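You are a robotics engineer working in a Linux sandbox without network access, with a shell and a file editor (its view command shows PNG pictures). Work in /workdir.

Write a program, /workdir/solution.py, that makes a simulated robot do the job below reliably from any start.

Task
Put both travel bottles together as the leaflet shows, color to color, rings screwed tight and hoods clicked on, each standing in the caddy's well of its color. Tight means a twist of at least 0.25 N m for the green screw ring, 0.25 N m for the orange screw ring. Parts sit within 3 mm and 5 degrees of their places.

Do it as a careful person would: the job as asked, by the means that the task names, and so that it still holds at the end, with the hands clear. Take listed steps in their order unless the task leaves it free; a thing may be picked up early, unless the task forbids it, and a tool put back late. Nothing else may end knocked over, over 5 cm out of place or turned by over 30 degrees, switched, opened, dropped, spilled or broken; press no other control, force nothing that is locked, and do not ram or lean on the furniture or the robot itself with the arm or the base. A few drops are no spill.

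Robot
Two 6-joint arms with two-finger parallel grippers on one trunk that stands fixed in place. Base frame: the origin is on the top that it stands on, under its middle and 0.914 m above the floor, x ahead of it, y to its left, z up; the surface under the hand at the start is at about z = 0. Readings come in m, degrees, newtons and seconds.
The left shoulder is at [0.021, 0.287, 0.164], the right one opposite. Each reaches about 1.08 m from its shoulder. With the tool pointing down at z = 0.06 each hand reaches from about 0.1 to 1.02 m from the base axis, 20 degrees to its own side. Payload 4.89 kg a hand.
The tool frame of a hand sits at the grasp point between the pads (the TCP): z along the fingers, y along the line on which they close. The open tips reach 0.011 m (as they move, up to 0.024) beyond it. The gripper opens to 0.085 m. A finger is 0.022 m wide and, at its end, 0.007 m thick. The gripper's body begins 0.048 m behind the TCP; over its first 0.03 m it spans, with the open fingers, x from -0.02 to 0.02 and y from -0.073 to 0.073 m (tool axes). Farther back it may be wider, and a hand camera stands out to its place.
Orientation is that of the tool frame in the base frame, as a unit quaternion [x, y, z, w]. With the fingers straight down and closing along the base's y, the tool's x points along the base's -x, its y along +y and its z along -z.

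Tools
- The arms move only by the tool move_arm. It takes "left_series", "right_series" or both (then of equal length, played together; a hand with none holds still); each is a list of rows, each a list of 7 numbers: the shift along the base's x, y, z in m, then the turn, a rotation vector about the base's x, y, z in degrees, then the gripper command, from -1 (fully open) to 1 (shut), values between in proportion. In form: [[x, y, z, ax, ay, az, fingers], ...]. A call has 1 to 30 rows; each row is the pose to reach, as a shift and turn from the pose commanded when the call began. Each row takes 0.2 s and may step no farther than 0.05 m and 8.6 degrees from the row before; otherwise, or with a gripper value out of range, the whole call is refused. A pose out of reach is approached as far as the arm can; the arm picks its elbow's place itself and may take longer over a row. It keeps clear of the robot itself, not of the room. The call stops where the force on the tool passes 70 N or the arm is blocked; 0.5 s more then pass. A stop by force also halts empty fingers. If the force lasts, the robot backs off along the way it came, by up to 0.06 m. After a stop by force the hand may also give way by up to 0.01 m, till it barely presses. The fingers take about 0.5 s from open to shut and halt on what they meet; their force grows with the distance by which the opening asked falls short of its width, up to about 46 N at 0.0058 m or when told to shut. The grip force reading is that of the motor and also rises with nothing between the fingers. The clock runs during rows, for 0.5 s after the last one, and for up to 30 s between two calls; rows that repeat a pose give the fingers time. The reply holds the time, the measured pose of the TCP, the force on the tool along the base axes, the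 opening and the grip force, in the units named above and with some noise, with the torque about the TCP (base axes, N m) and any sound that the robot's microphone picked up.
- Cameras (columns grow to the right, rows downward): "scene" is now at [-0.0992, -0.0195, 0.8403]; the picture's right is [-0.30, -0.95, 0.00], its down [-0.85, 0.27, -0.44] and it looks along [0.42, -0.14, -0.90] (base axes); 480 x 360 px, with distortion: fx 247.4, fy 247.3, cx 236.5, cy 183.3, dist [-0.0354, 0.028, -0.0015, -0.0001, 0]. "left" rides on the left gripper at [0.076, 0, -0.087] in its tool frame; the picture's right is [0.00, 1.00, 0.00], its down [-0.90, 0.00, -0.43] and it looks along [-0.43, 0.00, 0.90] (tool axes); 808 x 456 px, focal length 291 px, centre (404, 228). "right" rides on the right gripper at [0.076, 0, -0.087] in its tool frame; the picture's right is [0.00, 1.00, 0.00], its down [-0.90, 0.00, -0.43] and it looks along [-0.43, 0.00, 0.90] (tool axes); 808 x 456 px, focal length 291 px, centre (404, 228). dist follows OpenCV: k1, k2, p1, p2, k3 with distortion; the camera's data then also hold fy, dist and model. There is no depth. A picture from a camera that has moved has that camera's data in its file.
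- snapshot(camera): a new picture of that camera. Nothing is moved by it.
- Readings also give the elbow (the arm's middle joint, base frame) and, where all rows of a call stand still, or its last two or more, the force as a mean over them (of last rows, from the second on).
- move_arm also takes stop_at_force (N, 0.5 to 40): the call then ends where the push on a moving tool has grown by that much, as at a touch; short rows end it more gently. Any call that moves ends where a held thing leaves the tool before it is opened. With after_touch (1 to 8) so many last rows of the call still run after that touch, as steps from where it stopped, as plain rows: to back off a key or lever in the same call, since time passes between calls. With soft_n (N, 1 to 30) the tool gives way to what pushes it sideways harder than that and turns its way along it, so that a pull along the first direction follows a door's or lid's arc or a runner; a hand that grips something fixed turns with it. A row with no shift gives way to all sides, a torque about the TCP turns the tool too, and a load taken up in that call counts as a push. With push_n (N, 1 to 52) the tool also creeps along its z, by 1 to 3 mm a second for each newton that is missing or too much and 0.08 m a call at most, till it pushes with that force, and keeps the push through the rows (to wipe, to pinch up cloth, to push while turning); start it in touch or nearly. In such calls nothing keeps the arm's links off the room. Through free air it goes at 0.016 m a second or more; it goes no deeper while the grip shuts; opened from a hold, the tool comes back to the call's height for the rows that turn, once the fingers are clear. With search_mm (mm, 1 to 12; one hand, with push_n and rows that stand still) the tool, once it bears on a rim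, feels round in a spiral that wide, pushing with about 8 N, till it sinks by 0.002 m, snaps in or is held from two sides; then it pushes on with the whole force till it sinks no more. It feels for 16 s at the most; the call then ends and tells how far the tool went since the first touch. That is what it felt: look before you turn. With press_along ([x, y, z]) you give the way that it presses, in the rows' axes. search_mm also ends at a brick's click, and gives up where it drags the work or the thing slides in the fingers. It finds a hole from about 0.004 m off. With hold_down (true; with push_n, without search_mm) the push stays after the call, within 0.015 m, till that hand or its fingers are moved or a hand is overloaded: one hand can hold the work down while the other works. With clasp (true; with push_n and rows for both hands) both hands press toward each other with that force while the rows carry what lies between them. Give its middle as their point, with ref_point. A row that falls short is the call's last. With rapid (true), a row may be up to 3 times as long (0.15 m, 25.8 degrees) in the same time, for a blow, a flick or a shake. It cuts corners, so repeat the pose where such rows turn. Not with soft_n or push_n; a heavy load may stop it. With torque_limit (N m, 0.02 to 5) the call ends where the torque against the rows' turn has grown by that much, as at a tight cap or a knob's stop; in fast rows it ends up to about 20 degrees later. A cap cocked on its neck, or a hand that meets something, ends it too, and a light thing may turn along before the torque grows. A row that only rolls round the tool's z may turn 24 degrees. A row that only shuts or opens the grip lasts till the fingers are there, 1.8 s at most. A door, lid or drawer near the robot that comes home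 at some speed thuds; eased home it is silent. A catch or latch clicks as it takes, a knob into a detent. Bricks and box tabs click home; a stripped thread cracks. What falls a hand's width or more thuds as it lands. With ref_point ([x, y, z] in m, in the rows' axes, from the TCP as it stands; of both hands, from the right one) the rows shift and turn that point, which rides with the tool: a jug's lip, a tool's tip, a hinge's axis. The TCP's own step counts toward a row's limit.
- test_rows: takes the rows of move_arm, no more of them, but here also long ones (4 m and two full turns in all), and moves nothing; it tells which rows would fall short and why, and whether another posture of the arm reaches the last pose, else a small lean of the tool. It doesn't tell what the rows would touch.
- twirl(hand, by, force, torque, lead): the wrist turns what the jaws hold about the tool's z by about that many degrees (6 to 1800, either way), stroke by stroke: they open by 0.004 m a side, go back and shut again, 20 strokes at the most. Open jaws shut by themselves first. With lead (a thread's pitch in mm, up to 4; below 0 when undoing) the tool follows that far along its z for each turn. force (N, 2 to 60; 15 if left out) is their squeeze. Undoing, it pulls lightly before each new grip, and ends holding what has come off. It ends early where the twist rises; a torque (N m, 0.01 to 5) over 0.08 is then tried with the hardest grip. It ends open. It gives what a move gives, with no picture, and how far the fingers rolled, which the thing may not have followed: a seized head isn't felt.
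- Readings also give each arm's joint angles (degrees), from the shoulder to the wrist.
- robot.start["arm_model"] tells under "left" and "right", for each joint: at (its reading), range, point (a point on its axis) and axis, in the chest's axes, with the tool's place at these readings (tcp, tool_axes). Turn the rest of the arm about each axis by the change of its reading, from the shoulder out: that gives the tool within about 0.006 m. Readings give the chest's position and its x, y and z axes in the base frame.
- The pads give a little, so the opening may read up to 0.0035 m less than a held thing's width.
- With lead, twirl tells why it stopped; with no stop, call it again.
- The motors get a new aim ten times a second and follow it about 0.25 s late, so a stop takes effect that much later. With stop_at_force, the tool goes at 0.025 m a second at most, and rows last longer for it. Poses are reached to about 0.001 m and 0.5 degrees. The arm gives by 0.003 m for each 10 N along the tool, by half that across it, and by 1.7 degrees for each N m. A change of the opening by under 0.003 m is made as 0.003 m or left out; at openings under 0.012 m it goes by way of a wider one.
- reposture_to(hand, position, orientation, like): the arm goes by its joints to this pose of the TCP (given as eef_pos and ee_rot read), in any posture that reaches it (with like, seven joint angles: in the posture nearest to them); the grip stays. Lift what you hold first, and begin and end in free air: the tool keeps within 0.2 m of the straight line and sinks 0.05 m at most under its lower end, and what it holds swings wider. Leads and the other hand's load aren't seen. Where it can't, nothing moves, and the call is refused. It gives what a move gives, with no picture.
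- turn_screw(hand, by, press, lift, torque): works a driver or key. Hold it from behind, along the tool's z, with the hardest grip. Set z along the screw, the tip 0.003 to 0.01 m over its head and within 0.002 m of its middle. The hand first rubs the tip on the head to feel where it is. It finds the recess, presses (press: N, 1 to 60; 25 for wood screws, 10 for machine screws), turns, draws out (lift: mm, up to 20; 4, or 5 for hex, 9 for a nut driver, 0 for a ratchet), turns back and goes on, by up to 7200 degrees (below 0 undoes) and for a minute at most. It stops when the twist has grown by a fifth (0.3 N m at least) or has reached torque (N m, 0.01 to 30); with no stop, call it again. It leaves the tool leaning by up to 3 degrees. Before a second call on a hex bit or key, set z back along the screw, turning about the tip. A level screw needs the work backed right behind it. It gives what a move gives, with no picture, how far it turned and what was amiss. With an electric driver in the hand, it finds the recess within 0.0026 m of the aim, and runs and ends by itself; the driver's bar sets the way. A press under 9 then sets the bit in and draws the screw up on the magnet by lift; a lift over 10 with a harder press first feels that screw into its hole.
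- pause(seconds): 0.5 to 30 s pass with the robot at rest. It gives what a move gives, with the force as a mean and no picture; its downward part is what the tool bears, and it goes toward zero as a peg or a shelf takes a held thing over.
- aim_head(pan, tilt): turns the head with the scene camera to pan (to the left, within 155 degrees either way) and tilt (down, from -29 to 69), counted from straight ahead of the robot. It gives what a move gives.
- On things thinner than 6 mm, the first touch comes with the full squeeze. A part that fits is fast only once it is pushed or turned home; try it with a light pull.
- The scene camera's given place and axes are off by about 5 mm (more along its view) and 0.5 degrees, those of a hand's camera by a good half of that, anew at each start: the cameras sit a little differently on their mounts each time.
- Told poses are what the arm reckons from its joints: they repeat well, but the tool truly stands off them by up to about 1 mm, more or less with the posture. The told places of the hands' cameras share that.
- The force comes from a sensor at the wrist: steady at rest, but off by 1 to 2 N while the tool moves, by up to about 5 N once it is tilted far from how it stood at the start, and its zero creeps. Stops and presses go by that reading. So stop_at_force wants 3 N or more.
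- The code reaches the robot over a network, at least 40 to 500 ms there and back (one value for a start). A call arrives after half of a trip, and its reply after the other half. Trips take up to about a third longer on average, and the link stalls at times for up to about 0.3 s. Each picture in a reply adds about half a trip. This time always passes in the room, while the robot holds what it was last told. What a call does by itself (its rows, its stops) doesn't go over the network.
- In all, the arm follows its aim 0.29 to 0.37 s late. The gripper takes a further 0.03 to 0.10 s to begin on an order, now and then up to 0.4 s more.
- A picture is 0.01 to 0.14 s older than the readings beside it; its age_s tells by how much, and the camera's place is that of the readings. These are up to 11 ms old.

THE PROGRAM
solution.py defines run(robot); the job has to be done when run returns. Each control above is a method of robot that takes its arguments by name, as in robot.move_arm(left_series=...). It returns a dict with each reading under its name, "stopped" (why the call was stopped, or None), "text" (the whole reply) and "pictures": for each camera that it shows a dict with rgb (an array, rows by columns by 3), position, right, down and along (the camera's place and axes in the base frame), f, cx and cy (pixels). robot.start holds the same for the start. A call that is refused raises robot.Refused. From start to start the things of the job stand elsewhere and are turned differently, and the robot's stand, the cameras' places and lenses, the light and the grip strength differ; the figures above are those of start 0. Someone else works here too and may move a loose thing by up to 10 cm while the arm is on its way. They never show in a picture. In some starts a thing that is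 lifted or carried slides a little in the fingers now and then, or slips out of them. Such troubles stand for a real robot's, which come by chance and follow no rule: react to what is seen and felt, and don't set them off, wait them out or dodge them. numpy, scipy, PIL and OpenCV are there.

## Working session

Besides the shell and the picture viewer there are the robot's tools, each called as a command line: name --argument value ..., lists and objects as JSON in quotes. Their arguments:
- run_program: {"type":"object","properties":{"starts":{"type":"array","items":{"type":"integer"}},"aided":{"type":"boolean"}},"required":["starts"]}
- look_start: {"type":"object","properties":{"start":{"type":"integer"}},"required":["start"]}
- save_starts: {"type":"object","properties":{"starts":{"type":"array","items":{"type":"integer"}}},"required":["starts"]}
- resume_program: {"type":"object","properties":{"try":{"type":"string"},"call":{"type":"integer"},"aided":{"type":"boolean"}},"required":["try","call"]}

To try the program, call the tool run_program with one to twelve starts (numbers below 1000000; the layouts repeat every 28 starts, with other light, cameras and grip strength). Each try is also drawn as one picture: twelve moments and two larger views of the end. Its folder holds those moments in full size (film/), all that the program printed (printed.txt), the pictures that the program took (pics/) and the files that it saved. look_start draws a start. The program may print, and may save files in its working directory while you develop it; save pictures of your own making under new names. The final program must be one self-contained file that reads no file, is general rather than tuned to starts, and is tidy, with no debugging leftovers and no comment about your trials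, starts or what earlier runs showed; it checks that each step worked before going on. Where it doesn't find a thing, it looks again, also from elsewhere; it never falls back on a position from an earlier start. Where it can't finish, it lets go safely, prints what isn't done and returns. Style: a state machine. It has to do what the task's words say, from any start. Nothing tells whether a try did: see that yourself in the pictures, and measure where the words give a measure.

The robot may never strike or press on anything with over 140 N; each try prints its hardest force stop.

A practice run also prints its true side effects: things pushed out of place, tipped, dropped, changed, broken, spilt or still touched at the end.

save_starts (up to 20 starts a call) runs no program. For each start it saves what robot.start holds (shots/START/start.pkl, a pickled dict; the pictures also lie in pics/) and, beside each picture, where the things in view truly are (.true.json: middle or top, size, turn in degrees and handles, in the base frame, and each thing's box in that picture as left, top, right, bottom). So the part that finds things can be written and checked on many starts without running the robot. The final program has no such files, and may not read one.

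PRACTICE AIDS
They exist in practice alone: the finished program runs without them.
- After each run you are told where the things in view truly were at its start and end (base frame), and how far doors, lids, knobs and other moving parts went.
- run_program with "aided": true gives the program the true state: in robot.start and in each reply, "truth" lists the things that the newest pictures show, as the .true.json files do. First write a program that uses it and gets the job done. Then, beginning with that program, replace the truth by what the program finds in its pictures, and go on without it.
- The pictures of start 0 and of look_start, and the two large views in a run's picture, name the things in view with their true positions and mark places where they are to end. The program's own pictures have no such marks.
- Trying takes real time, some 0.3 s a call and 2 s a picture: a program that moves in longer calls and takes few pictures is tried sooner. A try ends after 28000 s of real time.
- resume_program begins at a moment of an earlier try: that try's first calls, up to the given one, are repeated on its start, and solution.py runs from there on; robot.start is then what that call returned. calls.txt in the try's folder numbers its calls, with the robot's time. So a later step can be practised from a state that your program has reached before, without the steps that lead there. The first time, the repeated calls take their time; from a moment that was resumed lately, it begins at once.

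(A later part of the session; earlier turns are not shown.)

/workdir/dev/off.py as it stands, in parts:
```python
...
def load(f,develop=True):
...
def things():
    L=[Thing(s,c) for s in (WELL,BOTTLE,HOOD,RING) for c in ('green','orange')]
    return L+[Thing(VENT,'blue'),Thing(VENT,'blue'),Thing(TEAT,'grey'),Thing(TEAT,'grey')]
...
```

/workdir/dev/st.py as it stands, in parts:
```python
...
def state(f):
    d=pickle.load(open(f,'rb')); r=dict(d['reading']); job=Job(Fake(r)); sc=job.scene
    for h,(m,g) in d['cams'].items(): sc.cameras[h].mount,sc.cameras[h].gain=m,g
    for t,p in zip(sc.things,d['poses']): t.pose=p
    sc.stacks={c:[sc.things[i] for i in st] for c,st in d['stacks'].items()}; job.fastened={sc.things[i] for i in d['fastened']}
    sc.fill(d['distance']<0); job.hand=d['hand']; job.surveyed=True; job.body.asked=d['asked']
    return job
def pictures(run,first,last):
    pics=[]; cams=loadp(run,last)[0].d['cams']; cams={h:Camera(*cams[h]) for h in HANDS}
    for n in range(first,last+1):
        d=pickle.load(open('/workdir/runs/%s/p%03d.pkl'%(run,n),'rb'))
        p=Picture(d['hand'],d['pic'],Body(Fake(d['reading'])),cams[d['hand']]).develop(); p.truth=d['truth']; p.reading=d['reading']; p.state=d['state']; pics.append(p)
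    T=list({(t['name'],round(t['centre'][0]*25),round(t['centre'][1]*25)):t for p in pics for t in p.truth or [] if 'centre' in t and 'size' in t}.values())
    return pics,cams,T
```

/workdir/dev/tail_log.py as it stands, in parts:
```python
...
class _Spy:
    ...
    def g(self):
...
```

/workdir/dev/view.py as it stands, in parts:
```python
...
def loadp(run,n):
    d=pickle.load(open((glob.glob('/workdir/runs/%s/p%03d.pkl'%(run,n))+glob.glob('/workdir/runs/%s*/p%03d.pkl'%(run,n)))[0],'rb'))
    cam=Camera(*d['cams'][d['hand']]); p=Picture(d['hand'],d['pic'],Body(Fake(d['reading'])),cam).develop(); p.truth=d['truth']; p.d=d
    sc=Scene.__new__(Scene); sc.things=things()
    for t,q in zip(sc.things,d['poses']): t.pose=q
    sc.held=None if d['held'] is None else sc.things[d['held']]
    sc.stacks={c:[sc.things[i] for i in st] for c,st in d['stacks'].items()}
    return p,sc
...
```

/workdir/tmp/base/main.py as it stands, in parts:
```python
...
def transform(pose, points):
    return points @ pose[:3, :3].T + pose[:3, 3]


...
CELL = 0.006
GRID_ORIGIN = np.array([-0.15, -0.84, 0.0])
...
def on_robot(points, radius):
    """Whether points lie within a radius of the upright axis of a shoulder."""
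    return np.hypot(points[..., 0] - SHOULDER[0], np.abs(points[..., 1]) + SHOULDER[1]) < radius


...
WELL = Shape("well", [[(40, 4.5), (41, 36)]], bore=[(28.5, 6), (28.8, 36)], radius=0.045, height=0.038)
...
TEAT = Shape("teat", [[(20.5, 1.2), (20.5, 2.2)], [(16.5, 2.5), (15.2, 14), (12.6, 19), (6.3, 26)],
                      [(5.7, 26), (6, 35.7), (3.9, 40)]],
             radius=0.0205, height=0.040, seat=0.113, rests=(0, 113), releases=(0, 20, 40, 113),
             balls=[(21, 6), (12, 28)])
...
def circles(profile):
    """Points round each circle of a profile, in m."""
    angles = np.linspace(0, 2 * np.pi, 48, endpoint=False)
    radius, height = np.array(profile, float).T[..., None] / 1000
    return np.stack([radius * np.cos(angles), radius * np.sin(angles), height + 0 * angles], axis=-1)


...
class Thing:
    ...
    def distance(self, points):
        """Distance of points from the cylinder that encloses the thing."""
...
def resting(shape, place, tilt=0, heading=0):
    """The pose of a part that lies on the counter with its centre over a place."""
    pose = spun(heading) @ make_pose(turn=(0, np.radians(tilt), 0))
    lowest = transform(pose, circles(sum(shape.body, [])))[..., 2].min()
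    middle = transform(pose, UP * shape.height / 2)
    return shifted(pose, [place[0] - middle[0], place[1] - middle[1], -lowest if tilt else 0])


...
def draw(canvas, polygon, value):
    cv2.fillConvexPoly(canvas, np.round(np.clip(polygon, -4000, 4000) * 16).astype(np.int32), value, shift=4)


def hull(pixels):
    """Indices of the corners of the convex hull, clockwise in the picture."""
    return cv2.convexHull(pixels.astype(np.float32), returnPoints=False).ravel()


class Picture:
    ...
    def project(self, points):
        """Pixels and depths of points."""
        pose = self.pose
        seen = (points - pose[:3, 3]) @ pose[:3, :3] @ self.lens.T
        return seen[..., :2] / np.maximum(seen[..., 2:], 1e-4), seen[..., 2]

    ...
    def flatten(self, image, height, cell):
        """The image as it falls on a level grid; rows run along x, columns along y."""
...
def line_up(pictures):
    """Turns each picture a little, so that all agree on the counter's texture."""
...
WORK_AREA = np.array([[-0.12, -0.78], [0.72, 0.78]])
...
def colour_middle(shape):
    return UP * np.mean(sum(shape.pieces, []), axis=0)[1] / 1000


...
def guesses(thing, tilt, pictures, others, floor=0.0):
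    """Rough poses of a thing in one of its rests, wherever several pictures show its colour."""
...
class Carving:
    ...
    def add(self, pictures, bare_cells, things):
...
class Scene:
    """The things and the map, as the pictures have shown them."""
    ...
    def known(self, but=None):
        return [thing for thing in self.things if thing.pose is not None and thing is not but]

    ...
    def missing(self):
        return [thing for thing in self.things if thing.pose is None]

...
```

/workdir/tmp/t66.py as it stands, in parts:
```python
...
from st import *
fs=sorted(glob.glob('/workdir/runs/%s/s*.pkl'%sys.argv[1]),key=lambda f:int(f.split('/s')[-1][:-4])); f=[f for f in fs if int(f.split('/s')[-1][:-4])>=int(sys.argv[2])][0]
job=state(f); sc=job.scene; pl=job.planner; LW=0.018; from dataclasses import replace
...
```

```bash
cd /workdir; cat dev/src/10_arm.py; cat dev/tail_log.py | head -150; cat tmp/t73.py; cat dev/off.py; cat dev/st.py
```

```text
# ---------------------------------------------------------------- the robot's shape

MIRROR = {"right": np.array([1.0, 1.0, 1.0]), "left": np.array([1.0, -1.0, 1.0])}
SHOULDER = np.array([0.06, -0.42, 0.164])
UPPER_ARM, FOREARM, SIDE_STEP, WRIST, TOOL = 0.425, 0.392, 0.134, 0.1, 0.242
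JOINT_MIN = np.array([-165.0, -90, 12, -60, 14, -171])
JOINT_MAX = np.array([165.0, 105, 161, 268, 166, 171])
OPEN = 0.085
CAMERA_MOUNT = make_pose((0.076, 0, -0.087), (0, -0.443, 0)) @ spun(90)


def finger_reach(opening):
    """How far the finger tips stand beyond the TCP."""
    return 0.023 - 0.012 * (opening / OPEN) ** 3


def arm_frames(hand, joints):
    """Joint centres and axes, and the tool's pose, for rows of six joint angles."""
    q = np.radians(np.atleast_2d(joints)).T[..., None]
    out = np.cos(q[0]) * [1, 0, 0] + np.sin(q[0]) * [0, 1, 0]
    side = np.cross(UP, out)
    bend, pitch = q[1] + q[2], q[1] + q[2] - q[3]
    elbow = SHOULDER + UPPER_ARM * (np.sin(q[1]) * out + np.cos(q[1]) * UP)
    wrist = elbow + FOREARM * (np.sin(bend) * out + np.cos(bend) * UP)
    ahead = np.cos(pitch) * out - np.sin(pitch) * UP
    z = np.cos(q[4]) * side - np.sin(q[4]) * (np.cos(pitch) * UP + np.sin(pitch) * out)
    x = -np.cos(q[5]) * ahead - np.sin(q[5]) * np.cross(z, ahead)
    tcp = wrist + SIDE_STEP * side + WRIST * ahead + TOOL * z
    elbow, wrist, side, ahead, x, z, tcp = (
        v * MIRROR[hand] for v in (elbow, wrist, side, ahead, x, z, tcp))
    tool = np.tile(np.eye(4), (len(tcp), 1, 1))
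    tool[:, :3] = np.stack([x, np.cross(z, x), z, tcp], axis=2)
    return elbow, wrist, side, ahead, tool


def forward(hand, joints):
    return arm_frames(hand, joints)[-1]


def inverse(hand, poses):
    """Elbow-up joint angles for tool poses; rows of NaN where they are out of reach."""
    poses = np.reshape(poses, (-1, 4, 4))
    x, z, tcp = (poses[:, :3, k] * MIRROR[hand] for k in (0, 2, 3))
    centre = tcp - TOOL * z - SHOULDER
    with np.errstate(invalid="ignore", divide="ignore"):
        pan = (np.arctan2(centre[:, 1], centre[:, 0])
               - np.arcsin(SIDE_STEP / np.hypot(centre[:, 0], centre[:, 1])))
        out = np.stack([np.cos(pan), np.sin(pan), 0 * pan], axis=1)
        swing = np.arccos(np.sum(z * np.cross(UP, out), axis=1))
        pitch = np.arctan2(-np.sum(z * out, axis=1), -z[:, 2])
        ahead = np.cos(pitch)[:, None] * out - np.sin(pitch)[:, None] * UP
        wrist = centre - WRIST * ahead
        far, high = np.sum(wrist * out, axis=1), wrist[:, 2]
        bend = np.arccos((far ** 2 + high ** 2 - UPPER_ARM ** 2 - FOREARM ** 2)
                         / (2 * UPPER_ARM * FOREARM))
    lift = np.arctan2(far, high) - np.arctan2(FOREARM * np.sin(bend),
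                                              UPPER_ARM + FOREARM * np.cos(bend))
    roll = np.arctan2(-np.sum(x * np.cross(z, ahead), axis=1), -np.sum(x * ahead, axis=1))
    joints = np.degrees(np.stack([pan, lift, bend, lift + bend - pitch, swing, roll], axis=1))
    middle = (JOINT_MIN + JOINT_MAX) / 2
    joints = (joints - middle + 180) % 360 - 180 + middle
    joints[~np.all((joints > JOINT_MIN) & (joints < JOINT_MAX), axis=1)] = np.nan
    return joints


def hand_balls(opening):
    """Balls (x, y, z, radius) in the tool frame that fill the gripper and its camera."""
    pad, tip = opening / 2, finger_reach(opening)
    finger = [(x, pad + 0.004, tip - back, 0.005) for x in (-0.006, 0.006)
              for back in (0.005, 0.014, 0.023)]
    finger += [(0, pad + 0.005, tip - 0.036, 0.011), (0, pad + 0.015, tip - 0.052, 0.013),
               (0, 0.7 * pad + 0.028, -0.056, 0.016), (0, 0.35 * pad + 0.044, -0.08, 0.016)]
    balls = [(x, sign * y, z, r) for sign in (1, -1) for x, y, z, r in finger]
    balls += [(0, 0, -0.095, 0.038), (0, 0, -0.13, 0.04), (0, 0, -0.162, 0.04),
              (0.05, 0, -0.105, 0.02), (0.08, 0, -0.1, 0.023)]
    return np.array(balls)


# Links from the foot to the flange: radius and number of balls.
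LINKS = {"foot": (0.062, 4), "shoulder": (0.06, 5), "upper": (0.05, 10), "elbow": (0.055, 3),
         "fore": (0.039, 11), "wrist1": (0.04, 4), "wrist2": (0.04, 4), "wrist3": (0.04, 3)}
BALL_LINK = np.array([name for name, (_, count) in LINKS.items() for _ in range(count)]
                     + ["hand"] * len(hand_balls(OPEN)))


def arm_balls(hand, joints, opening):
    """Centres (postures x balls x 3) and radii of the balls that fill an arm."""
    elbow, wrist, side, ahead, tool = arm_frames(hand, joints)
    shoulder = SHOULDER * MIRROR[hand] + 0 * side
    cross, z = wrist + SIDE_STEP * side, tool[:, :3, 2]
    flange = cross + WRIST * ahead
    ends = [(shoulder - 0.15 * UP, shoulder + 0.02 * UP),
            (shoulder + 0.038 * side, shoulder + 0.158 * side),
            (shoulder + 0.138 * side, elbow + 0.138 * side),
            (elbow + 0.027 * side, elbow + 0.147 * side),
            (elbow + 0.007 * side, wrist + 0.007 * side),
            (wrist - 0.013 * side, wrist + 0.127 * side),
            (cross - 0.01 * ahead, cross + 0.11 * ahead),
            (flange - 0.02 * z, flange + 0.06 * z)]
    gripper = hand_balls(opening)
    centres = [np.linspace(a, b, count, axis=1) for (a, b), (_, count) in zip(ends, LINKS.values())]
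    centres.append(carried(tool, gripper[:, :3]))
    radii = [radius for radius, count in LINKS.values() for _ in range(count)]
    return np.concatenate(centres, axis=1), np.concatenate([radii, gripper[:, 3]])


def carried(poses, points):
    """Points of the tool frame in the base frame, for each of the tool's poses."""
    return points @ poses[:, :3, :3].transpose(0, 2, 1) + poses[:, None, :3, 3]


def ball_gaps(centres, radii, others, other_radii):
    """For each ball, the gap to the nearest of the others."""
    squares = ((centres ** 2).sum(-1)[..., None] + (others ** 2).sum(-1)[..., None, :]
               - 2 * centres @ np.swapaxes(others, -1, -2))
    return (np.sqrt(np.maximum(squares, 0)) - other_radii).min(-1) - radii


# The trunk between the arms: its foot, the plate on that, the mast and the head.
TRUNK = np.concatenate([np.linspace(a, b, count) for a, b, count in (
    ((0, 0, 0, 0.05), (0, 0, 0.05, 0.05), 4),
    ((-0.09, 0, 0.095, 0.03), (0.062, 0, 0.095, 0.03), 8),
    ((-0.01, 0, 0.1, 0.028), (-0.155, 0, 0.68, 0.028), 24),
    ((-0.155, 0, 0.72, 0.05), (-0.13, 0, 0.86, 0.08), 3))])


def links(*names):
    return np.isin(BALL_LINK, names)


# The distances that the arms keep from the robot itself.
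TRUNK_MARGIN = np.where(links("elbow"), 0.022, 0.015)
OTHER_ARM_MARGIN = np.where(links("foot", "shoulder"), 0.036, 0.06)
OWN_ARM_MARGINS = ((links("hand"), links("foot", "shoulder", "upper", "fore"), 0.033),
                   (links("wrist1", "wrist2", "wrist3"), links("foot", "shoulder", "upper"), 0.04))


def robot_gap(hand, joints, other_arm):
    """Room to spare between an arm and the rest of the robot, for each posture."""
    centres, radii = arm_balls(hand, joints, OPEN)
    gaps = np.minimum(ball_gaps(centres, radii, TRUNK[:, :3], TRUNK[:, 3]) - TRUNK_MARGIN,
                      ball_gaps(centres, radii, other_arm[:, :3], other_arm[:, 3] + OTHER_ARM_MARGIN))
    own = [ball_gaps(centres[:, a], radii[a], centres[:, b], radii[b]) - margin for a, b, margin in OWN_ARM_MARGINS]
    return np.hstack([gaps[:, ~links("foot")], *own]).min(1)


def on_robot(points, radius):
    """Whether points lie within a radius of the upright axis of a shoulder."""
    return np.hypot(points[..., 0] - SHOULDER[0], np.abs(points[..., 1]) + SHOULDER[1]) < radius


def standing_arm(hand, joints):
    """The balls (x, y, z, radius) of an arm in one posture."""
    centres, radii = arm_balls(hand, joints, OPEN)
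    return np.column_stack([centres[0], radii])


# ---------------------------------------------------------------- moving

class Body:
    """The robot's controls in terms of poses, with its latest readings."""

    def __init__(self, robot):
        self.robot = robot
        self.reading = robot.start
        self.aim = {hand: self.pose(hand) for hand in HANDS}
        self.asked = {hand: OPEN for hand in HANDS}
        self.clicks = 0

    def pose(self, hand):
        turn = Rotation.from_quat(self.reading[hand + "_ee_rot"]).as_rotvec()
        return make_pose(self.reading[hand + "_eef_pos"], turn)

    def joints(self, hand):
        return np.delete(self.reading[hand + "_joint angles"], 2).astype(float)

    def width(self, hand):
        return self.reading[hand + "_grip_width"]

    def gripping(self, hand):
        return self.reading[hand + "_gripper_force"] > 0.8

    def force(self, hand):
        return np.array(self.reading[hand + "_ft_force"])

    def balls(self, hand):
        return standing_arm(hand, self.joints(hand))

    def snapshot(self, hand):
        return self.robot.snapshot(camera=hand)["pictures"][hand]

    def send(self, hand, rows, **options):
        """Plays rows of shift and turn; tells whether they ran to their end."""
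        fingers = float(np.clip(1 - 2 * self.asked[hand] / OPEN, -1, 1))
        series = [[*map(float, row), fingers] for row in rows]
        try:
            self.reading = self.robot.move_arm(**{hand + "_series": series}, **options)
        except self.robot.Refused as refusal:
            raise Trouble(f"the {hand} arm refused a move: {refusal}") from refusal
        self.clicks += bool(re.search(r"heard.*(snap|click)", self.reading["text"]))
        aim = shifted(self.aim[hand], rows[-1][:3])
        aim[:3, :3] = Rotation.from_rotvec(rows[-1][3:], degrees=True).as_matrix() @ aim[:3, :3]
        now = self.pose(hand)
        error = now[:3, 3] - aim[:3, 3]
        twist = Rotation.from_matrix(now[:3, :3] @ aim[:3, :3].T).magnitude()
        if "out of reach" in self.reading["text"]:
            self.aim[hand] = now
            raise Trouble(f"the {hand} arm fell short of a pose")
        arrived = not self.reading["stopped"]
        if arrived and np.linalg.norm(error) < 0.0025 and twist < 0.02:
            self.aim[hand] = shifted(aim, 0.25 * error)
        else:
            self.aim[hand] = now
        return arrived

    def follow(self, hand, poses, step=0.045, **options):
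        """Leads the tool through closely spaced poses; tells whether it came to their end."""
        poses = np.concatenate([self.aim[hand][None], poses])
        while len(poses) > 1:
            start = self.aim[hand]
            turns = Rotation.from_matrix(poses[:, :3, :3] @ start[:3, :3].T).as_rotvec(degrees=True)
            rows = np.hstack([poses[:, :3, 3] - start[:3, 3], turns])
            steps = np.diff(rows[1:], axis=0, prepend=np.zeros((1, 6)))
            effort = np.maximum(np.linalg.norm(steps[:, :3], axis=1) / step,
                                np.linalg.norm(steps[:, 3:], axis=1) / 8.0).cumsum()
            fits = (effort < 29) & (np.linalg.norm(turns[1:], axis=1) < 165)
            end = len(fits) if fits.all() else int(np.argmin(fits))
            marks = np.linspace(0, effort[end - 1], int(effort[end - 1]) + 2)[1:]
            way = np.vstack([np.zeros(6), rows[1:end + 1]])
            series = np.stack([np.interp(marks, [0, *effort[:end]], column) for column in way.T], axis=1)
            if not self.send(hand, series, **options):
                return False
            poses = poses[end:]
        return True

    def slide(self, hand, goal, **options):
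        """Moves the tool straight to a pose."""
        return self.follow(hand, between(self.aim[hand], goal)[1:], **options)

    def grip(self, hand, opening):
        self.asked[hand] = opening
        self.send(hand, np.zeros((2, 6)))
        return self.width(hand)




# ================= dev logging
import pickle,time,traceback,os
_L=open('log.txt','w'); _S=dict(state='',n=0,calls=0,job=None,truth=None)
def _log(*a): print(*a,file=_L,flush=True)
_f=lambda v,k=1000,d=1: ' '.join('%.*f'%(d,k*x) for x in v)
class _Spy:
    def __init__(s,r): s.r=r; s.start=r.start; s.Refused=r.Refused
    def move_arm(s,**k):
        if time.time()-_S['t0']>7000 or _S['calls']>1500: raise RuntimeError('dev budget')
        _S['calls']+=1; R=s.r.move_arm(**k); h='left' if 'left_series' in k else 'right'; rows=k[h+'_series']
        extra=[l for l in R['text'].splitlines() if any(w in l for w in('heard','stopped','reach','slid','fell','left the'))]
        extra=[l[:170] for l in extra]
        _log('   #%d t%.0f %s n%d [%s] %s -> %s F %s Tz %.2f w %.1f g %.0f q6 %.0f'%(_S['calls'],R['clock'],h[0],len(rows),_f(rows[-1][:3]),{a:b for a,b in k.items() if 'series' not in a} or '',_f(R[h+'_eef_pos']),_f(R[h+'_ft_force'],1),R[h+'_ft_torque'][2],1000*R[h+'_grip_width'],R[h+'_gripper_force'],R[h+'_joint angles'][-1]),*extra)
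        return R
    def snapshot(s,**k):
        if time.time()-_S['t0']>7000 or _S['calls']>1500: raise RuntimeError('dev budget')
        _S['calls']+=1; R=s.r.snapshot(**k); _S['truth']=R.get('truth'); return R
_picture=Scene.picture
def _spicture(self,hand):
    p=_picture(self,hand); _S['n']+=1
    pickle.dump(dict(hand=hand,state=_S['state'],pic=dict(rgb=p.rgb,f=p.lens[0,0],cx=p.lens[0,2]+.5,cy=p.lens[1,2]+.5,position=p.told[:3,3],right=p.told[:3,0],down=p.told[:3,1],along=p.told[:3,2]),truth=_S['truth'],
        reading={k:v for k,v in self.body.reading.items() if k not in('pictures','truth','arm_model')},cams={h:(c.mount,c.gain) for h,c in self.cameras.items()},
        poses=[t.pose for t in self.things],held=self.things.index(self.held) if self.held else None,stacks={c:[self.things.index(t) for t in st] for c,st in self.stacks.items()}),open('p%03d.pkl'%_S['n'],'wb'))
    if _S['state'] not in('survey','search'): _log('   pic',_S['n'],'#%d'%_S['calls'])
    return p
Scene.picture=_spicture
def _true(th):
    key={'well':'caddy','bottle':th.colour+' travel','ring':th.colour+' screw','hood':th.colour+' bottle hood','vent':'vent','teat':'teat'}[th.shape.name]
    c=[t for t in _S['truth'] or [] if key in t['name'] and 'centre' in t]
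    if not c or th.pose is None: return ''
    t=min(c,key=lambda t:np.linalg.norm(t['centre']-th.centre)); x=np.array(t['centre'])
    if th.shape is WELL: a=np.radians(t['yaw']); x=x+(0.05 if th.colour=='orange' else -0.05)*np.array([np.cos(a),np.sin(a),0])
    return 'ERR %s tilt %s yaw %s'%(_f(th.centre-x),t.get('tilt'),t.get('yaw'))
_match=Scene.match
def _smatch(self,parts,pictures,freedom,**o):
    m,sc=_match(self,parts,pictures,freedom,**o)
    if len(pictures)<2:
        th=parts[-1]; new=Thing(th.shape,th.colour,m@th.pose)
        _log('   fit','+'.join(p.shape.name for p in parts[:-1]),th,'dof',len(freedom),'score %.2f'%(-1 if sc is None else sc),'moved',_f(new.centre-th.centre),'foot',_f((new.pose-th.pose)[:3,3]),'tilt %.1f'%new.tilt,_true(new))
    return m,sc
Scene.match=_smatch
_sits=Scene.sits
def _ssits(self,thing,base,pictures,least):
    r=_sits(self,thing,base,pictures,least); x=''
    if thing.shape is TEAT:
        disc=transform(base.pose,circles([(17,59.7)])); x='blue %.2f score %.2f '%(max(np.mean(p.sample(p.tones['blue'],p.project(disc)[0])>50) for p in pictures),agreement([thing],pictures,self.known()) or 0)+_true(thing)
    _log('   sits',thing,r,x); return r
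Scene.sits=_ssits
_search=search
def search(thing,pictures,others,hunches=None):
    r=_search(thing,pictures,others,hunches)
    if _S['state']!='survey' or r[0]<0.8: _log('   search',thing,'H' if hunches is not None else '','%.2f'%r[0],'' if r[1] is None else _f(Thing(thing.shape,'',r[1]).centre)+' tilt %.0f'%Thing(thing.shape,'',r[1]).tilt)
    return r
def _wrap(name):
    f=getattr(Job,name)
    def g(self):
        _S['state']=name; _log(name.upper(),'#%d'%_S['calls'],'real %.0f'%(time.time()-_S['t0']))
        if name=='choose':
            sc=self.scene; ix=sc.things.index
            pickle.dump(dict(cams={h:(c.mount,c.gain) for h,c in sc.cameras.items()},poses=[t.pose for t in sc.things],stacks={c:[ix(t) for t in st] for c,st in sc.stacks.items()},fastened=[ix(t) for t in self.fastened],held=sc.held and ix(sc.held),hand=self.hand,asked=self.body.asked,
                distance=sc.distance.astype(np.float16),reading={k:v for k,v in self.body.reading.items() if k not in('pictures','truth','arm_model')}),open('s%03d.pkl'%_S['calls'],'wb'))
        if name=='approach':
            t=self.transfer; _log('  ',t.thing,_f(t.thing.centre),'tilt %.0f'%t.thing.tilt,t.hand,'lean %.0f'%degrees_between(-t.pick.pose[:3,2],t.thing.pose[:3,2]),'tries',t.tries,'flipped'*t.grip.flipped,'park',t.park[0],'cost %.1f'%t.cost)
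        if name=='nudge':
            t=self.push; _log('  ',t.thing,_f(t.thing.centre),'tilt %.0f'%t.thing.tilt,t.hand,'tool %.0f'%degrees_between(-t.start.pose[:3,2],UP),'shift',_f(t.shift),'cost %.1f'%t.cost)
        try: return f(self)
        except Trouble as e: _log('TROUBLE',e); raise
    setattr(Job,name,g)
for _n in 'survey glance search choose approach grasp carry seat verify screw press recover finish set_down inspect nudge'.split():
    if hasattr(Job,_n): _wrap(_n)
def run(robot):
    _S['t0']=time.time(); job=Job(_Spy(robot)); state=job.survey
    if robot.start['clock']>1:
        d=pickle.load(open(open('/workdir/tmp/resume.txt').read().strip(),'rb')); sc=job.scene
        for h,(m,g) in d['cams'].items(): sc.cameras[h].mount,sc.cameras[h].gain=m,g
        for t,p in zip(sc.things,d['poses']): t.pose=p
        sc.stacks={c:[sc.things[i] for i in st] for c,st in d['stacks'].items()}; job.fastened={sc.things[i] for i in d['fastened']}
        sc.fill(d['distance']<0); job.hand=d['hand']; job.surveyed=True; job.body.asked=d['asked']; state=job.choose
        if 'left_eef_pos' not in robot.start: job.body.reading=d['reading']
    try: job.run(state)
    except Exception: traceback.print_exc(); traceback.print_exc(file=_L)
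"""Search accuracy on recorded searches in which the missing part is not plainly upright."""
import sys; sys.path.insert(0,'/workdir/dev')
from st import *
def key(th): return {'bottle':th.colour+' travel','ring':th.colour+' screw','hood':th.colour+' bottle hood','vent':'vent','teat':'teat'}[th.shape.name]
for run in sys.argv[1:]:
    fs=sorted(glob.glob('/workdir/runs/%s/p*.pkl'%run)); D=[pickle.load(open(f,'rb')) for f in fs]; st=[d['state'] for d in D]; seen=set()
    i=0
    while i<len(st):
        j=i
        while j<len(st) and st[j]==st[i]: j+=1
        if st[i]=='search' and j-i>=6 and any(p is None for p in D[i]['poses'][2:]):
            sc=loadp(run,i+1)[1]; sc.held=None; pics=None
            T=list({(t['name'],round(t['centre'][0]*25),round(t['centre'][1]*25)):t for d in D[i:min(j,i+12)] for t in d['truth'] or [] if 'centre' in t and 'size' in t}.values())
            for th in Scene.missing(sc):
                if th.shape is WELL: continue
                c=[t for t in T if key(th) in t['name'] and all(np.linalg.norm(o.centre-t['centre'])>0.01 for o in sc.known() if o.shape is th.shape)]
                t=c[0] if c else dict(centre=[9,9,9],tilt=-1)
                k=(th.shape.name,tuple(np.round(t['centre'],2)))
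                if k in seen or (t['tilt']==0 and abs(t['centre'][2]-th.shape.height/2)<0.003): continue
                seen.add(k); n=min(j-i,12)
                if pics is None:
                    pics=pictures(run,i+1,i+n)[0]; line_up(pics)
                places=[upright(s[0].centre,th.shape.seat) for s in sc.stacks.values() if due(th,s)]
                t0=time.time(); s,pose=search(th,pics,sc.known(),places); e=Thing(th.shape,'',pose)
                print(run[:3]+run[-3:],i+1,n,th.shape.name,'true z %.0f tilt %d'%(1000*t['centre'][2],t['tilt']),'| %.2f'%s,'' if pose is None else 'tilt %.0f err %.0f'%(e.tilt,1000*np.linalg.norm(e.centre-t['centre'])),'%.0fs'%(time.time()-t0),flush=True)
        i=j
import sys; sys.path.insert(0,'/workdir/dev')
import pickle,glob,time,os,json
import main
from main import *
from smont import mont
np.set_printoptions(precision=4,suppress=True,linewidth=170)
class Fake:
    def __init__(s,r): s.start=r
CACHE='/workdir/tmp/cams.pkl'
def load(f,develop=True):
    P=pickle.load(open(f,'rb')); mounts={h:Camera() for h in HANDS}
    pics=[Picture(p['hand'],p['pic'],Body(Fake(p['reading'])),mounts[p['hand']]) for p in P]
    C=pickle.load(open(CACHE,'rb')) if os.path.exists(CACHE) else {}
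    if f not in C:
        calibrate(pics,mounts); balance(pics,bare_counter(pics),mounts); C[f]={h:(mounts[h].mount,mounts[h].gain) for h in HANDS}; pickle.dump(C,open(CACHE,'wb'))
    for h in HANDS: mounts[h].mount,mounts[h].gain=C[f][h]
    if develop:
        for p in pics: p.develop()
    T={}
    for p,q in zip(P,pics):
        q.truth=p['truth']; q.reading=p['reading']
        for t in p['truth'] or []:
            if 'centre' in t and 'size' in t: T[t['name'],round(t['centre'][0]*25),round(t['centre'][1]*25)]=t
    return pics,mounts,list(T.values())
SURVEYS=sorted(glob.glob('/workdir/runs/01[78]*/survey.pkl'),key=lambda f:int(f.split('start')[1].split('/')[0]))
def name(f): return f.split('/')[-2]
def mstr(m): return ' | '.join(str(np.round(np.r_[m[h][:3,3]*1000,Rotation.from_matrix(m[h][:3,:3]).as_rotvec(degrees=True)],2)) for h in HANDS)
def things():
    L=[Thing(s,c) for s in (WELL,BOTTLE,HOOD,RING) for c in ('green','orange')]
    return L+[Thing(VENT,'blue'),Thing(VENT,'blue'),Thing(TEAT,'grey'),Thing(TEAT,'grey')]
def true_centres(th,T):
    if th.shape is WELL:
        c=[t for t in T if 'caddy' in t['name']][0]; a=np.radians(c['yaw']); return [np.array(c['centre'])+(0.05 if th.colour=='orange' else -0.05)*np.array([np.cos(a),np.sin(a),0])]
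    key={'bottle':th.colour+' travel','ring':th.colour+' screw','hood':th.colour+' bottle hood','vent':'vent','teat':'teat'}[th.shape.name]
    return [np.array(t['centre']) for t in T if key in t['name'] and 'centre' in t]
def err(th,T,pose=None):
    c=th.centre if pose is None else transform(pose,UP*th.shape.height/2)
    return min((1000*(c-x) for x in true_centres(th,T)),key=np.linalg.norm,default=np.full(3,np.nan))
def overlay(p,th,pose,others=(),S=4,size=None):
    v=Silhouette(p,th,pose,others)
    if not hasattr(v,'mask'): return np.zeros((PATCH*S,PATCH*S,3),np.uint8)
    z=v.zoom*S; A=np.column_stack([np.eye(2)/z,v.corner]); im=cv2.warpAffine(np.clip(p.rgb*p.camera.gain*1.2,0,255).astype(np.uint8),A,(PATCH*S,PATCH*S),flags=cv2.INTER_CUBIC|cv2.WARP_INVERSE_MAP)
    for _,px in v.solids+v.holes:
        for q in ((px-v.corner)*z).round().astype(int): cv2.circle(im,tuple(map(int,q)),0,(255,0,255),-1)
    P,N,O=v.edges(0.002)
    for q in ((p.project(P)[0]+N*O[:,None]-v.corner)*z).round().astype(int): cv2.circle(im,tuple(map(int,q)),1,(255,255,0),-1)
    cv2.putText(im,'%.2f'%v.overlap(),(30,18),0,0.55,(255,255,255),2)
    return im
"""A saved state as a Job."""
from surv import *
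def state(f):
    d=pickle.load(open(f,'rb')); r=dict(d['reading']); job=Job(Fake(r)); sc=job.scene
    for h,(m,g) in d['cams'].items(): sc.cameras[h].mount,sc.cameras[h].gain=m,g
    for t,p in zip(sc.things,d['poses']): t.pose=p
    sc.stacks={c:[sc.things[i] for i in st] for c,st in d['stacks'].items()}; job.fastened={sc.things[i] for i in d['fastened']}
    sc.fill(d['distance']<0); job.hand=d['hand']; job.surveyed=True; job.body.asked=d['asked']
    return job
def pictures(run,first,last):
    pics=[]; cams=loadp(run,last)[0].d['cams']; cams={h:Camera(*cams[h]) for h in HANDS}
    for n in range(first,last+1):
        d=pickle.load(open('/workdir/runs/%s/p%03d.pkl'%(run,n),'rb'))
        p=Picture(d['hand'],d['pic'],Body(Fake(d['reading'])),cams[d['hand']]).develop(); p.truth=d['truth']; p.reading=d['reading']; p.state=d['state']; pics.append(p)
    T=list({(t['name'],round(t['centre'][0]*25),round(t['centre'][1]*25)):t for p in pics for t in p.truth or [] if 'centre' in t and 'size' in t}.values())
    return pics,cams,T
```

```bash
cd /workdir; ls runs | tail -70 | tr '\n' ' '; grep -n "def loadp" -A14 dev/surv.py; cat tmp/t75.py; du -sh runs; df -h . | tail -1
```

```text
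025_start13 025_start16 025_start17 025_start19 025_start2 025_start20 025_start22 025_start23 025_start27 026_start0 026_start10 026_start11 026_start12 026_start24 026_start26 026_start3 026_start4 026_start5 026_start6 026_start7 026_start9 027_start28 027_start29 027_start30 027_start31 027_start32 027_start33 027_start34 027_start35 027_start36 027_start37 027_start38 027_start39 028_start40 028_start41 028_start42 028_start43 028_start44 028_start45 028_start46 028_start47 028_start48 028_start49 028_start50 028_start51 029_start52 029_start53 029_start54 029_start55 029_start56 029_start57 029_start58 029_start59 029_start60 029_start61 029_start62 029_start63 030_start59 031_start64 031_start65 031_start66 031_start67 031_start68 031_start69 031_start70 031_start71 031_start72 031_start73 031_start74 031_start75 import sys; sys.path.insert(0,'/workdir/dev')
from st import *
pics,cams,T=pictures('031_start75',1,17); pics=pics[:16]
cams2=pickle.load(open('/workdir/runs/031_start75/s046.pkl','rb'))['cams']
job=state('/workdir/runs/031_start75/s046.pkl'); sc=job.scene
line_up(pics)
th=sc.things[9]; others=[t for t in sc.things[:9]]
def rate(pose): return agreement([Thing(VENT,'blue',pose)],pics,others) or 0
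for tilt in VENT.rests:
    G=list(guesses(th,tilt,pics,others)); R=sorted(((rate(p),k) for k,p in enumerate(G)),reverse=True)
    print(tilt,len(G))
    for r,k in R[:7]:
        p=G[k]; s='%.2f %s'%(r,Thing(VENT,'',p).centre.round(3))
        for fr in (on_counter,rocking):
            p=fit([Thing(VENT,'blue',p)],pics,others,fr(p))@p; s+=' -> %.2f'%rate(p)
        print('  ',s,Thing(VENT,'',p).centre.round(3),Thing(VENT,'',p).tilt.round(),possible(VENT,p,others))
34G	runs
/dev/vda        252G   36G   46G  44% /
```

```bash
cd /workdir; grep -rn "def loadp" -A16 dev/*.py | head -30; cat dev/surv.py | head -20
python3 - <<'E'
import pickle,glob
f=sorted(glob.glob('/workdir/runs/031_start75/p*.pkl'))
d=pickle.load(open(f[3],'rb'))
for t in d['truth']: print(t)
print([pickle.load(open(x,'rb'))['state'][:3] for x in f[:30]])
E
```

```text
dev/view.py:3:def loadp(run,n):
dev/view.py-4-    d=pickle.load(open((glob.glob('/workdir/runs/%s/p%03d.pkl'%(run,n))+glob.glob('/workdir/runs/%s*/p%03d.pkl'%(run,n)))[0],'rb'))
dev/view.py-5-    cam=Camera(*d['cams'][d['hand']]); p=Picture(d['hand'],d['pic'],Body(Fake(d['reading'])),cam).develop(); p.truth=d['truth']; p.d=d
dev/view.py-6-    sc=Scene.__new__(Scene); sc.things=things()
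dev/view.py-7-    for t,q in zip(sc.things,d['poses']): t.pose=q
dev/view.py-8-    sc.held=None if d['held'] is None else sc.things[d['held']]
dev/view.py-9-    sc.stacks={c:[sc.things[i] for i in st] for c,st in d['stacks'].items()}
dev/view.py-10-    return p,sc
dev/view.py-11-def drawn(p,sc,lines=True):
dev/view.py-12-    im=np.clip(p.rgb*p.camera.gain*1.15,0,255).astype(np.uint8).copy()
dev/view.py-13-    for th in sc.known() if lines else []:
dev/view.py-14-        v=Silhouette(p,th,th.pose,[])
dev/view.py-15-        if hasattr(v,'mask'):
dev/view.py-16-            for _,px in v.solids+v.holes: cv2.polylines(im,[(px*16).astype(np.int32)],True,(255,0,255),1,cv2.LINE_AA,4)
dev/view.py-17-    cv2.putText(im,p.d['state'],(40,18),0,0.6,(255,255,0),2)
dev/view.py-18-    return im
dev/view.py-19-if __name__=='__main__':
"""All surveys in one form."""
from view import *
RUNS=[f for f in SURVEYS]+sorted(glob.glob('/workdir/runs/022_*'),key=lambda f:int(f.split('start')[1]))
def rname(f): return f.split('/')[3]
class B:
    def __init__(s): pass
def survey(f):
    if f.endswith('.pkl'): pics,cams,T=load(f)
    else:
        run=rname(f); n=1; pics=[]
        last=loadp(run,19)[0].d['cams']; cams={h:Camera(*last[h]) for h in HANDS}
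        while True:
            d=pickle.load(open(f+'/p%03d.pkl'%n,'rb'))
            if d['state']!='survey': break
            p=Picture(d['hand'],d['pic'],Body(Fake(d['reading'])),cams[d['hand']]).develop(); p.truth=d['truth']; p.reading=d['reading']; pics.append(p); n+=1
        T=list({(t['name'],round(t['centre'][0]*25),round(t['centre'][1]*25)):t for p in pics for t in p.truth or [] if 'centre' in t and 'size' in t}.values())
    sc=Scene(Body(Fake(pics[-1].reading))); sc.cameras=cams
    return pics,sc,T
def located(f):
    pics,sc,T=survey(f); c='/workdir/tmp/loc_%s.pkl'%rname(f)
{'name': 'bottle caddy', 'centre': [0.378, 0.065, 0.019], 'size': [0.19, 0.09, 0.038], 'yaw': 46.0, 'tilt': 0, 'foot_top_z': [0.0, 0.038]}
{'name': 'green travel bottle', 'centre': [0.261, -0.099, 0.053], 'size': [0.055, 0.055, 0.105], 'yaw': -116.0, 'tilt': 0, 'foot_top_z': [0.0, 0.105]}
{'name': 'bottle vent', 'centre': [0.12, -0.281, 0.036], 'size': [0.041, 0.041, 0.073], 'yaw': 33.0, 'tilt': 0, 'foot_top_z': [0.0, 0.073]}
{'name': 'bottle teat', 'centre': [0.119, -0.034, 0.02], 'size': [0.041, 0.041, 0.04], 'yaw': -29.0, 'tilt': 0, 'foot_top_z': [0.0, 0.04]}
{'name': 'orange travel bottle', 'centre': [0.281, 0.234, 0.053], 'size': [0.055, 0.055, 0.105], 'yaw': 122.0, 'tilt': 0, 'foot_top_z': [0.0, 0.105]}
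{'name': 'bottle vent', 'centre': [0.453, -0.211, 0.016], 'size': [0.041, 0.041, 0.073], 'yaw': 11.0, 'tilt': 79, 'foot_top_z': [-0.014, 0.046]}
{'name': 'bottle teat', 'centre': [0.043, 0.24, 0.02], 'size': [0.041, 0.041, 0.04], 'yaw': 143.0, 'tilt': 0, 'foot_top_z': [0.0, 0.04]}
{'name': 'green screw ring', 'centre': [0.23, -0.204, 0.01], 'size': [0.057, 0.057, 0.019], 'yaw': -16.0, 'tilt': 0, 'foot_top_z': [0.0, 0.019]}
{'name': 'green bottle hood', 'centre': [0.176, 0.083, 0.028], 'size': [0.059, 0.059, 0.056], 'yaw': -156.0, 'tilt': 0, 'foot_top_z': [0.0, 0.056]}
{'name': 'orange screw ring', 'centre': [0.17, 0.263, 0.01], 'size': [0.057, 0.057, 0.019], 'yaw': 13.0, 'tilt': 0, 'foot_top_z': [0.0, 0.019]}
{'name': 'orange bottle hood', 'centre': [0.395, -0.289, 0.028], 'size': [0.059, 0.059, 0.056], 'yaw': 158.0, 'tilt': 0, 'foot_top_z': [0.0, 0.056]}
{'name': 'bottle leaflet', 'centre': [0.471, 0.472, 0.133], 'size': [0.42, 0.193, 0.265], 'yaw': -85.0, 'tilt': 0, 'foot_top_z': [0.0, 0.265]}
{'name': 'drying stand', 'centre': [0.415, -0.128, 0.034], 'size': [0.12, 0.06, 0.068], 'yaw': -87.0, 'tilt': 0, 'foot_top_z': [0.0, 0.068]}
['sur', 'sur', 'sur', 'sur', 'sur', 'sur', 'sur', 'sur', 'sur', 'sur', 'sur', 'sur', 'sur', 'sur', 'sur', 'sur', 'sur', 'sur', 'sur', 'sur', 'sur']
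```

```bash
cd /workdir; cat > tmp/t76.py <<'E'
"""Ranks of the true place among voting peaks, for several settings."""
import sys; sys.path.insert(0,'/workdir/dev')
from st import *
def key(th): return {'bottle':th.colour+' travel','ring':th.colour+' screw','hood':th.colour+' bottle hood','vent':'vent','teat':'teat'}[th.shape.name]
VAR=[(0.6,1.5,1.0,0),(0.6,1.5,1.5,0),(0.6,1.5,1.5,0.5),(0.6,1.5,1.5,1),(0.45,1.3,1.3,0.5),(0.45,1.3,1.8,0.5),(0.35,1.2,1.5,0.5)]
def masks(thing,pictures,others):
    for picture in pictures:
        mask=np.float32((picture.tones[thing.colour]>55)&(picture.robot_depth>0))
        for other in others:
            prof=other.shape.pieces if other.colour==thing.colour else other.shape.body if thing.colour=='grey' and other.shape.glass else []
            for profile in prof:
                pixels,depths=picture.project(transform(other.pose,circles(profile)).reshape(-1,3))
                if depths.min()>0.03: draw(mask,pixels[hull(pixels)],0)
        yield picture,mask
def ranks(thing,tilt,pictures,others,truth,floor=0.0):
    shape=thing.shape; cell=CELL/2
    height=floor+transform(resting(shape,(0,0),tilt),colour_middle(shape))[2]-0.027*(shape.glass is not None and not tilt)
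    flats=[(p.flatten(m,height,cell),p.flatten(np.float32(p.robot_depth>0),height,cell)) for p,m in masks(thing,pictures,others)]
    views=sum(v for _,v in flats); out=[]; cache={}
    def blur(s):
        if s not in cache: cache[s]=np.array([cv2.GaussianBlur(f,(0,0),s*shape.radius/cell) for f,_ in flats])
        return cache[s]
    for a,b,w,pw in VAR:
        votes=np.maximum(blur(a)-w*blur(b),0).sum(0)/(views+2)**pw
        pk=np.argwhere((votes==ndimage.maximum_filter(votes,9))&(votes>1e-3)); v=votes[tuple(pk.T)]
        places=np.column_stack([pk*cell+GRID_ORIGIN[:2],np.full(len(pk),height)])
        ok=np.all((places[:,:2]>WORK_AREA[0])&(places[:,:2]<WORK_AREA[1]),axis=1)&~on_robot(places,0.075)
        for o in others: ok&=o.distance(places)>(0.02 if (shape,o.shape)==(TEAT,WELL) else 0.004)
        places=places[ok][np.argsort(-v[ok])]
        d=np.min([np.linalg.norm(places[:,:2]-t[:2],axis=1) for t in truth],axis=0) if len(places) else np.zeros(0)
        hit=np.nonzero(d<0.026)[0]
        out.append((int(hit[0]),int(1000*d[hit[0]])) if len(hit) else (99,0))
    G=[transform(p,colour_middle(shape)) for p in guesses(thing,tilt,pictures,others,floor)]
    G=G[::12] if tilt%180 else G
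    d=[min(np.linalg.norm(g[:2]-t[:2]) for t in truth) for g in G]; hit=[k for k,x in enumerate(d) if x<0.026]
    return out,(hit[0] if hit else 99,len(G))
def report(tag,th,tilt,pics,others,truth,z):
    tilt=min(th.shape.rests,key=lambda r:abs(r-tilt))
    out,old=ranks(th,tilt,pics,others,truth)
    print(tag,len(pics),th.shape.name,tilt,'z%d'%(1000*z),'old %d/%d'%old,'|',' '.join('%d,%d'%o for o in out),flush=True)
for run in sys.argv[2:]:
    fs=sorted(glob.glob('/workdir/runs/%s/p*.pkl'%run)); D=[pickle.load(open(f,'rb')) for f in fs]; st=[d['state'] for d in D]; seen=set()
    if sys.argv[1]=='survey':
        pics,cams,T=pictures(run,1,17); pics=pics[:16]; line_up(pics)
        sc=state(sorted(glob.glob('/workdir/runs/%s/s*.pkl'%run))[0]).scene
        for k,th in enumerate(sc.things):
            if k<2: continue
            others=[o for o in sc.things[:k] if o.pose is not None]
            c=[t for t in T if key(th) in t['name'] and all(np.linalg.norm(o.centre-t['centre'])>0.01 for o in others if o.shape is th.shape)]
            if th.pose is not None: c.sort(key=lambda t:np.linalg.norm(th.centre-t['centre']))
            if c: report('S'+run[:3]+run[-3:],th,c[0]['tilt'],pics,others,[np.array(c[0]['centre'])],c[0]['centre'][2])
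        continue
    i=0
    while i<len(st):
        j=i
        while j<len(st) and st[j]==st[i]: j+=1
        if st[i]=='search' and j-i>=6 and any(p is None for p in D[i]['poses'][2:]) and all(p is not None for p in D[i]['poses'][:2]):
            sc=loadp(run,i+1)[1]; sc.held=None; pics=None
            T=list({(t['name'],round(t['centre'][0]*25),round(t['centre'][1]*25)):t for d in D[i:min(j,i+12)] for t in d['truth'] or [] if 'centre' in t and 'size' in t}.values())
            for th in Scene.missing(sc):
                c=[t for t in T if key(th) in t['name'] and all(np.linalg.norm(o.centre-t['centre'])>0.01 for o in sc.known() if o.shape is th.shape)]
                if not c: continue
                t=c[0]; k=(th.shape.name,tuple(np.round(t['centre'],2)))
                if k in seen or t['centre'][2]>0.056: continue
                seen.add(k); n=min(j-i,12)
                if pics is None:
                    pics=pictures(run,i+1,i+n)[0]; line_up(pics)
                report('R'+run[:3]+run[-3:]+':%d'%(i+1),th,t['tilt'],pics,sc.known(),[np.array(t['centre']) for t in c],t['centre'][2])
        i=j
E
export OMP_NUM_THREADS=1
(python3 tmp/t76.py survey $(ls runs | grep -E '^0(29|31|28)_' | head -28) > tmp/o76a.txt 2>&1 &
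python3 tmp/t76.py search $(ls runs | grep -E '^0(27|28|29|31)_') > tmp/o76b.txt 2>&1 &
sleep 240; wc -l tmp/o76?.txt; tail -5 tmp/o76a.txt tmp/o76b.txt)
```

```text
  280 tmp/o76a.txt
  212 tmp/o76b.txt
  492 totaltail: option used in invalid context -- 5
```

```bash
cd /workdir; pgrep -f t76; cat > tmp/s76.py <<'E'
import sys,collections,numpy as np
for f in sys.argv[1:]:
    L=[l.split() for l in open(f) if '|' in l]
    print(f,len(L))
    by=collections.defaultdict(list)
    for l in L: by[l[2]].append([int(l[6].split('/')[0])]+[int(x.split(',')[0]) for x in l[8:]])
    for k,v in by.items():
        v=np.array(v); print('%-7s n%3d'%(k,len(v)),' >=3:',(v>=3).sum(0),' >=6:',(v>=6).sum(0),' >=10:',(v>=10).sum(0),'miss',(v>=99).sum(0))
E
python3 tmp/s76.py tmp/o76a.txt tmp/o76b.txt; awk '{split($7,a,"/"); split($11,b,","); if (a[1]>=99 || b[1]>=5) print}' tmp/o76a.txt tmp/o76b.txt | head -50
```

```text
tmp/o76a.txt 280
bottle  n 56  >=3: [1 2 2 1 1 2 0 9]  >=6: [0 0 0 0 0 0 0 0]  >=10: [0 0 0 0 0 0 0 0] miss [0 0 0 0 0 0 0 0]
hood    n 56  >=3: [2 0 0 0 0 0 1 2]  >=6: [1 0 0 0 0 0 1 1]  >=10: [0 0 0 0 0 0 1 1] miss [0 0 0 0 0 0 1 1]
ring    n 56  >=3: [0 0 0 0 0 0 0 0]  >=6: [0 0 0 0 0 0 0 0]  >=10: [0 0 0 0 0 0 0 0] miss [0 0 0 0 0 0 0 0]
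vent    n 56  >=3: [0 0 0 0 0 0 0 0]  >=6: [0 0 0 0 0 0 0 0]  >=10: [0 0 0 0 0 0 0 0] miss [0 0 0 0 0 0 0 0]
teat    n 56  >=3: [0 1 0 0 0 0 0 0]  >=6: [0 0 0 0 0 0 0 0]  >=10: [0 0 0 0 0 0 0 0] miss [0 0 0 0 0 0 0 0]
tmp/o76b.txt 212
bottle  n 46  >=3: [4 3 3 3 3 3 3 3]  >=6: [3 3 3 3 3 3 3 3]  >=10: [3 3 3 3 3 3 3 3] miss [3 3 3 3 3 3 3 3]
vent    n 52  >=3: [2 2 2 2 2 2 2 2]  >=6: [2 2 2 2 2 2 2 2]  >=10: [2 2 2 2 2 2 2 2] miss [2 2 2 2 2 2 2 2]
ring    n 36  >=3: [0 0 0 0 0 0 0 0]  >=6: [0 0 0 0 0 0 0 0]  >=10: [0 0 0 0 0 0 0 0] miss [0 0 0 0 0 0 0 0]
hood    n 38  >=3: [2 0 0 0 0 0 0 0]  >=6: [2 0 0 0 0 0 0 0]  >=10: [2 0 0 0 0 0 0 0] miss [2 0 0 0 0 0 0 0]
teat    n 40  >=3: [1 2 0 0 0 0 1 0]  >=6: [1 2 0 0 0 0 0 0]  >=10: [1 1 0 0 0 0 0 0] miss [1 0 0 0 0 0 0 0]
R027t34:41 12 bottle 90 z-886 old 99/7 | 99,0 99,0 99,0 99,0 99,0 99,0 99,0
R027t34:58 12 vent 0 z42 old 99/0 | 99,0 99,0 99,0 99,0 99,0 99,0 99,0
R028t40:36 12 bottle 90 z27 old 99/11 | 99,0 99,0 99,0 99,0 99,0 99,0 99,0
R028t40:104 6 bottle 90 z28 old 99/2 | 99,0 99,0 99,0 99,0 99,0 99,0 99,0
R029t57:111 6 hood 180 z28 old 99/0 | 0,16 0,14 0,14 0,14 0,3 0,1 0,9
R031t67:104 6 hood 180 z28 old 99/4 | 0,8 0,4 0,4 0,4 0,7 0,11 0,14
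R031t69:61 12 teat 0 z22 old 99/1 | 0,6 0,3 0,3 2,3 0,1 4,5 1,3
R031t74:134 12 vent 0 z42 old 99/0 | 99,0 99,0 99,0 99,0 99,0 99,0 99,0
```

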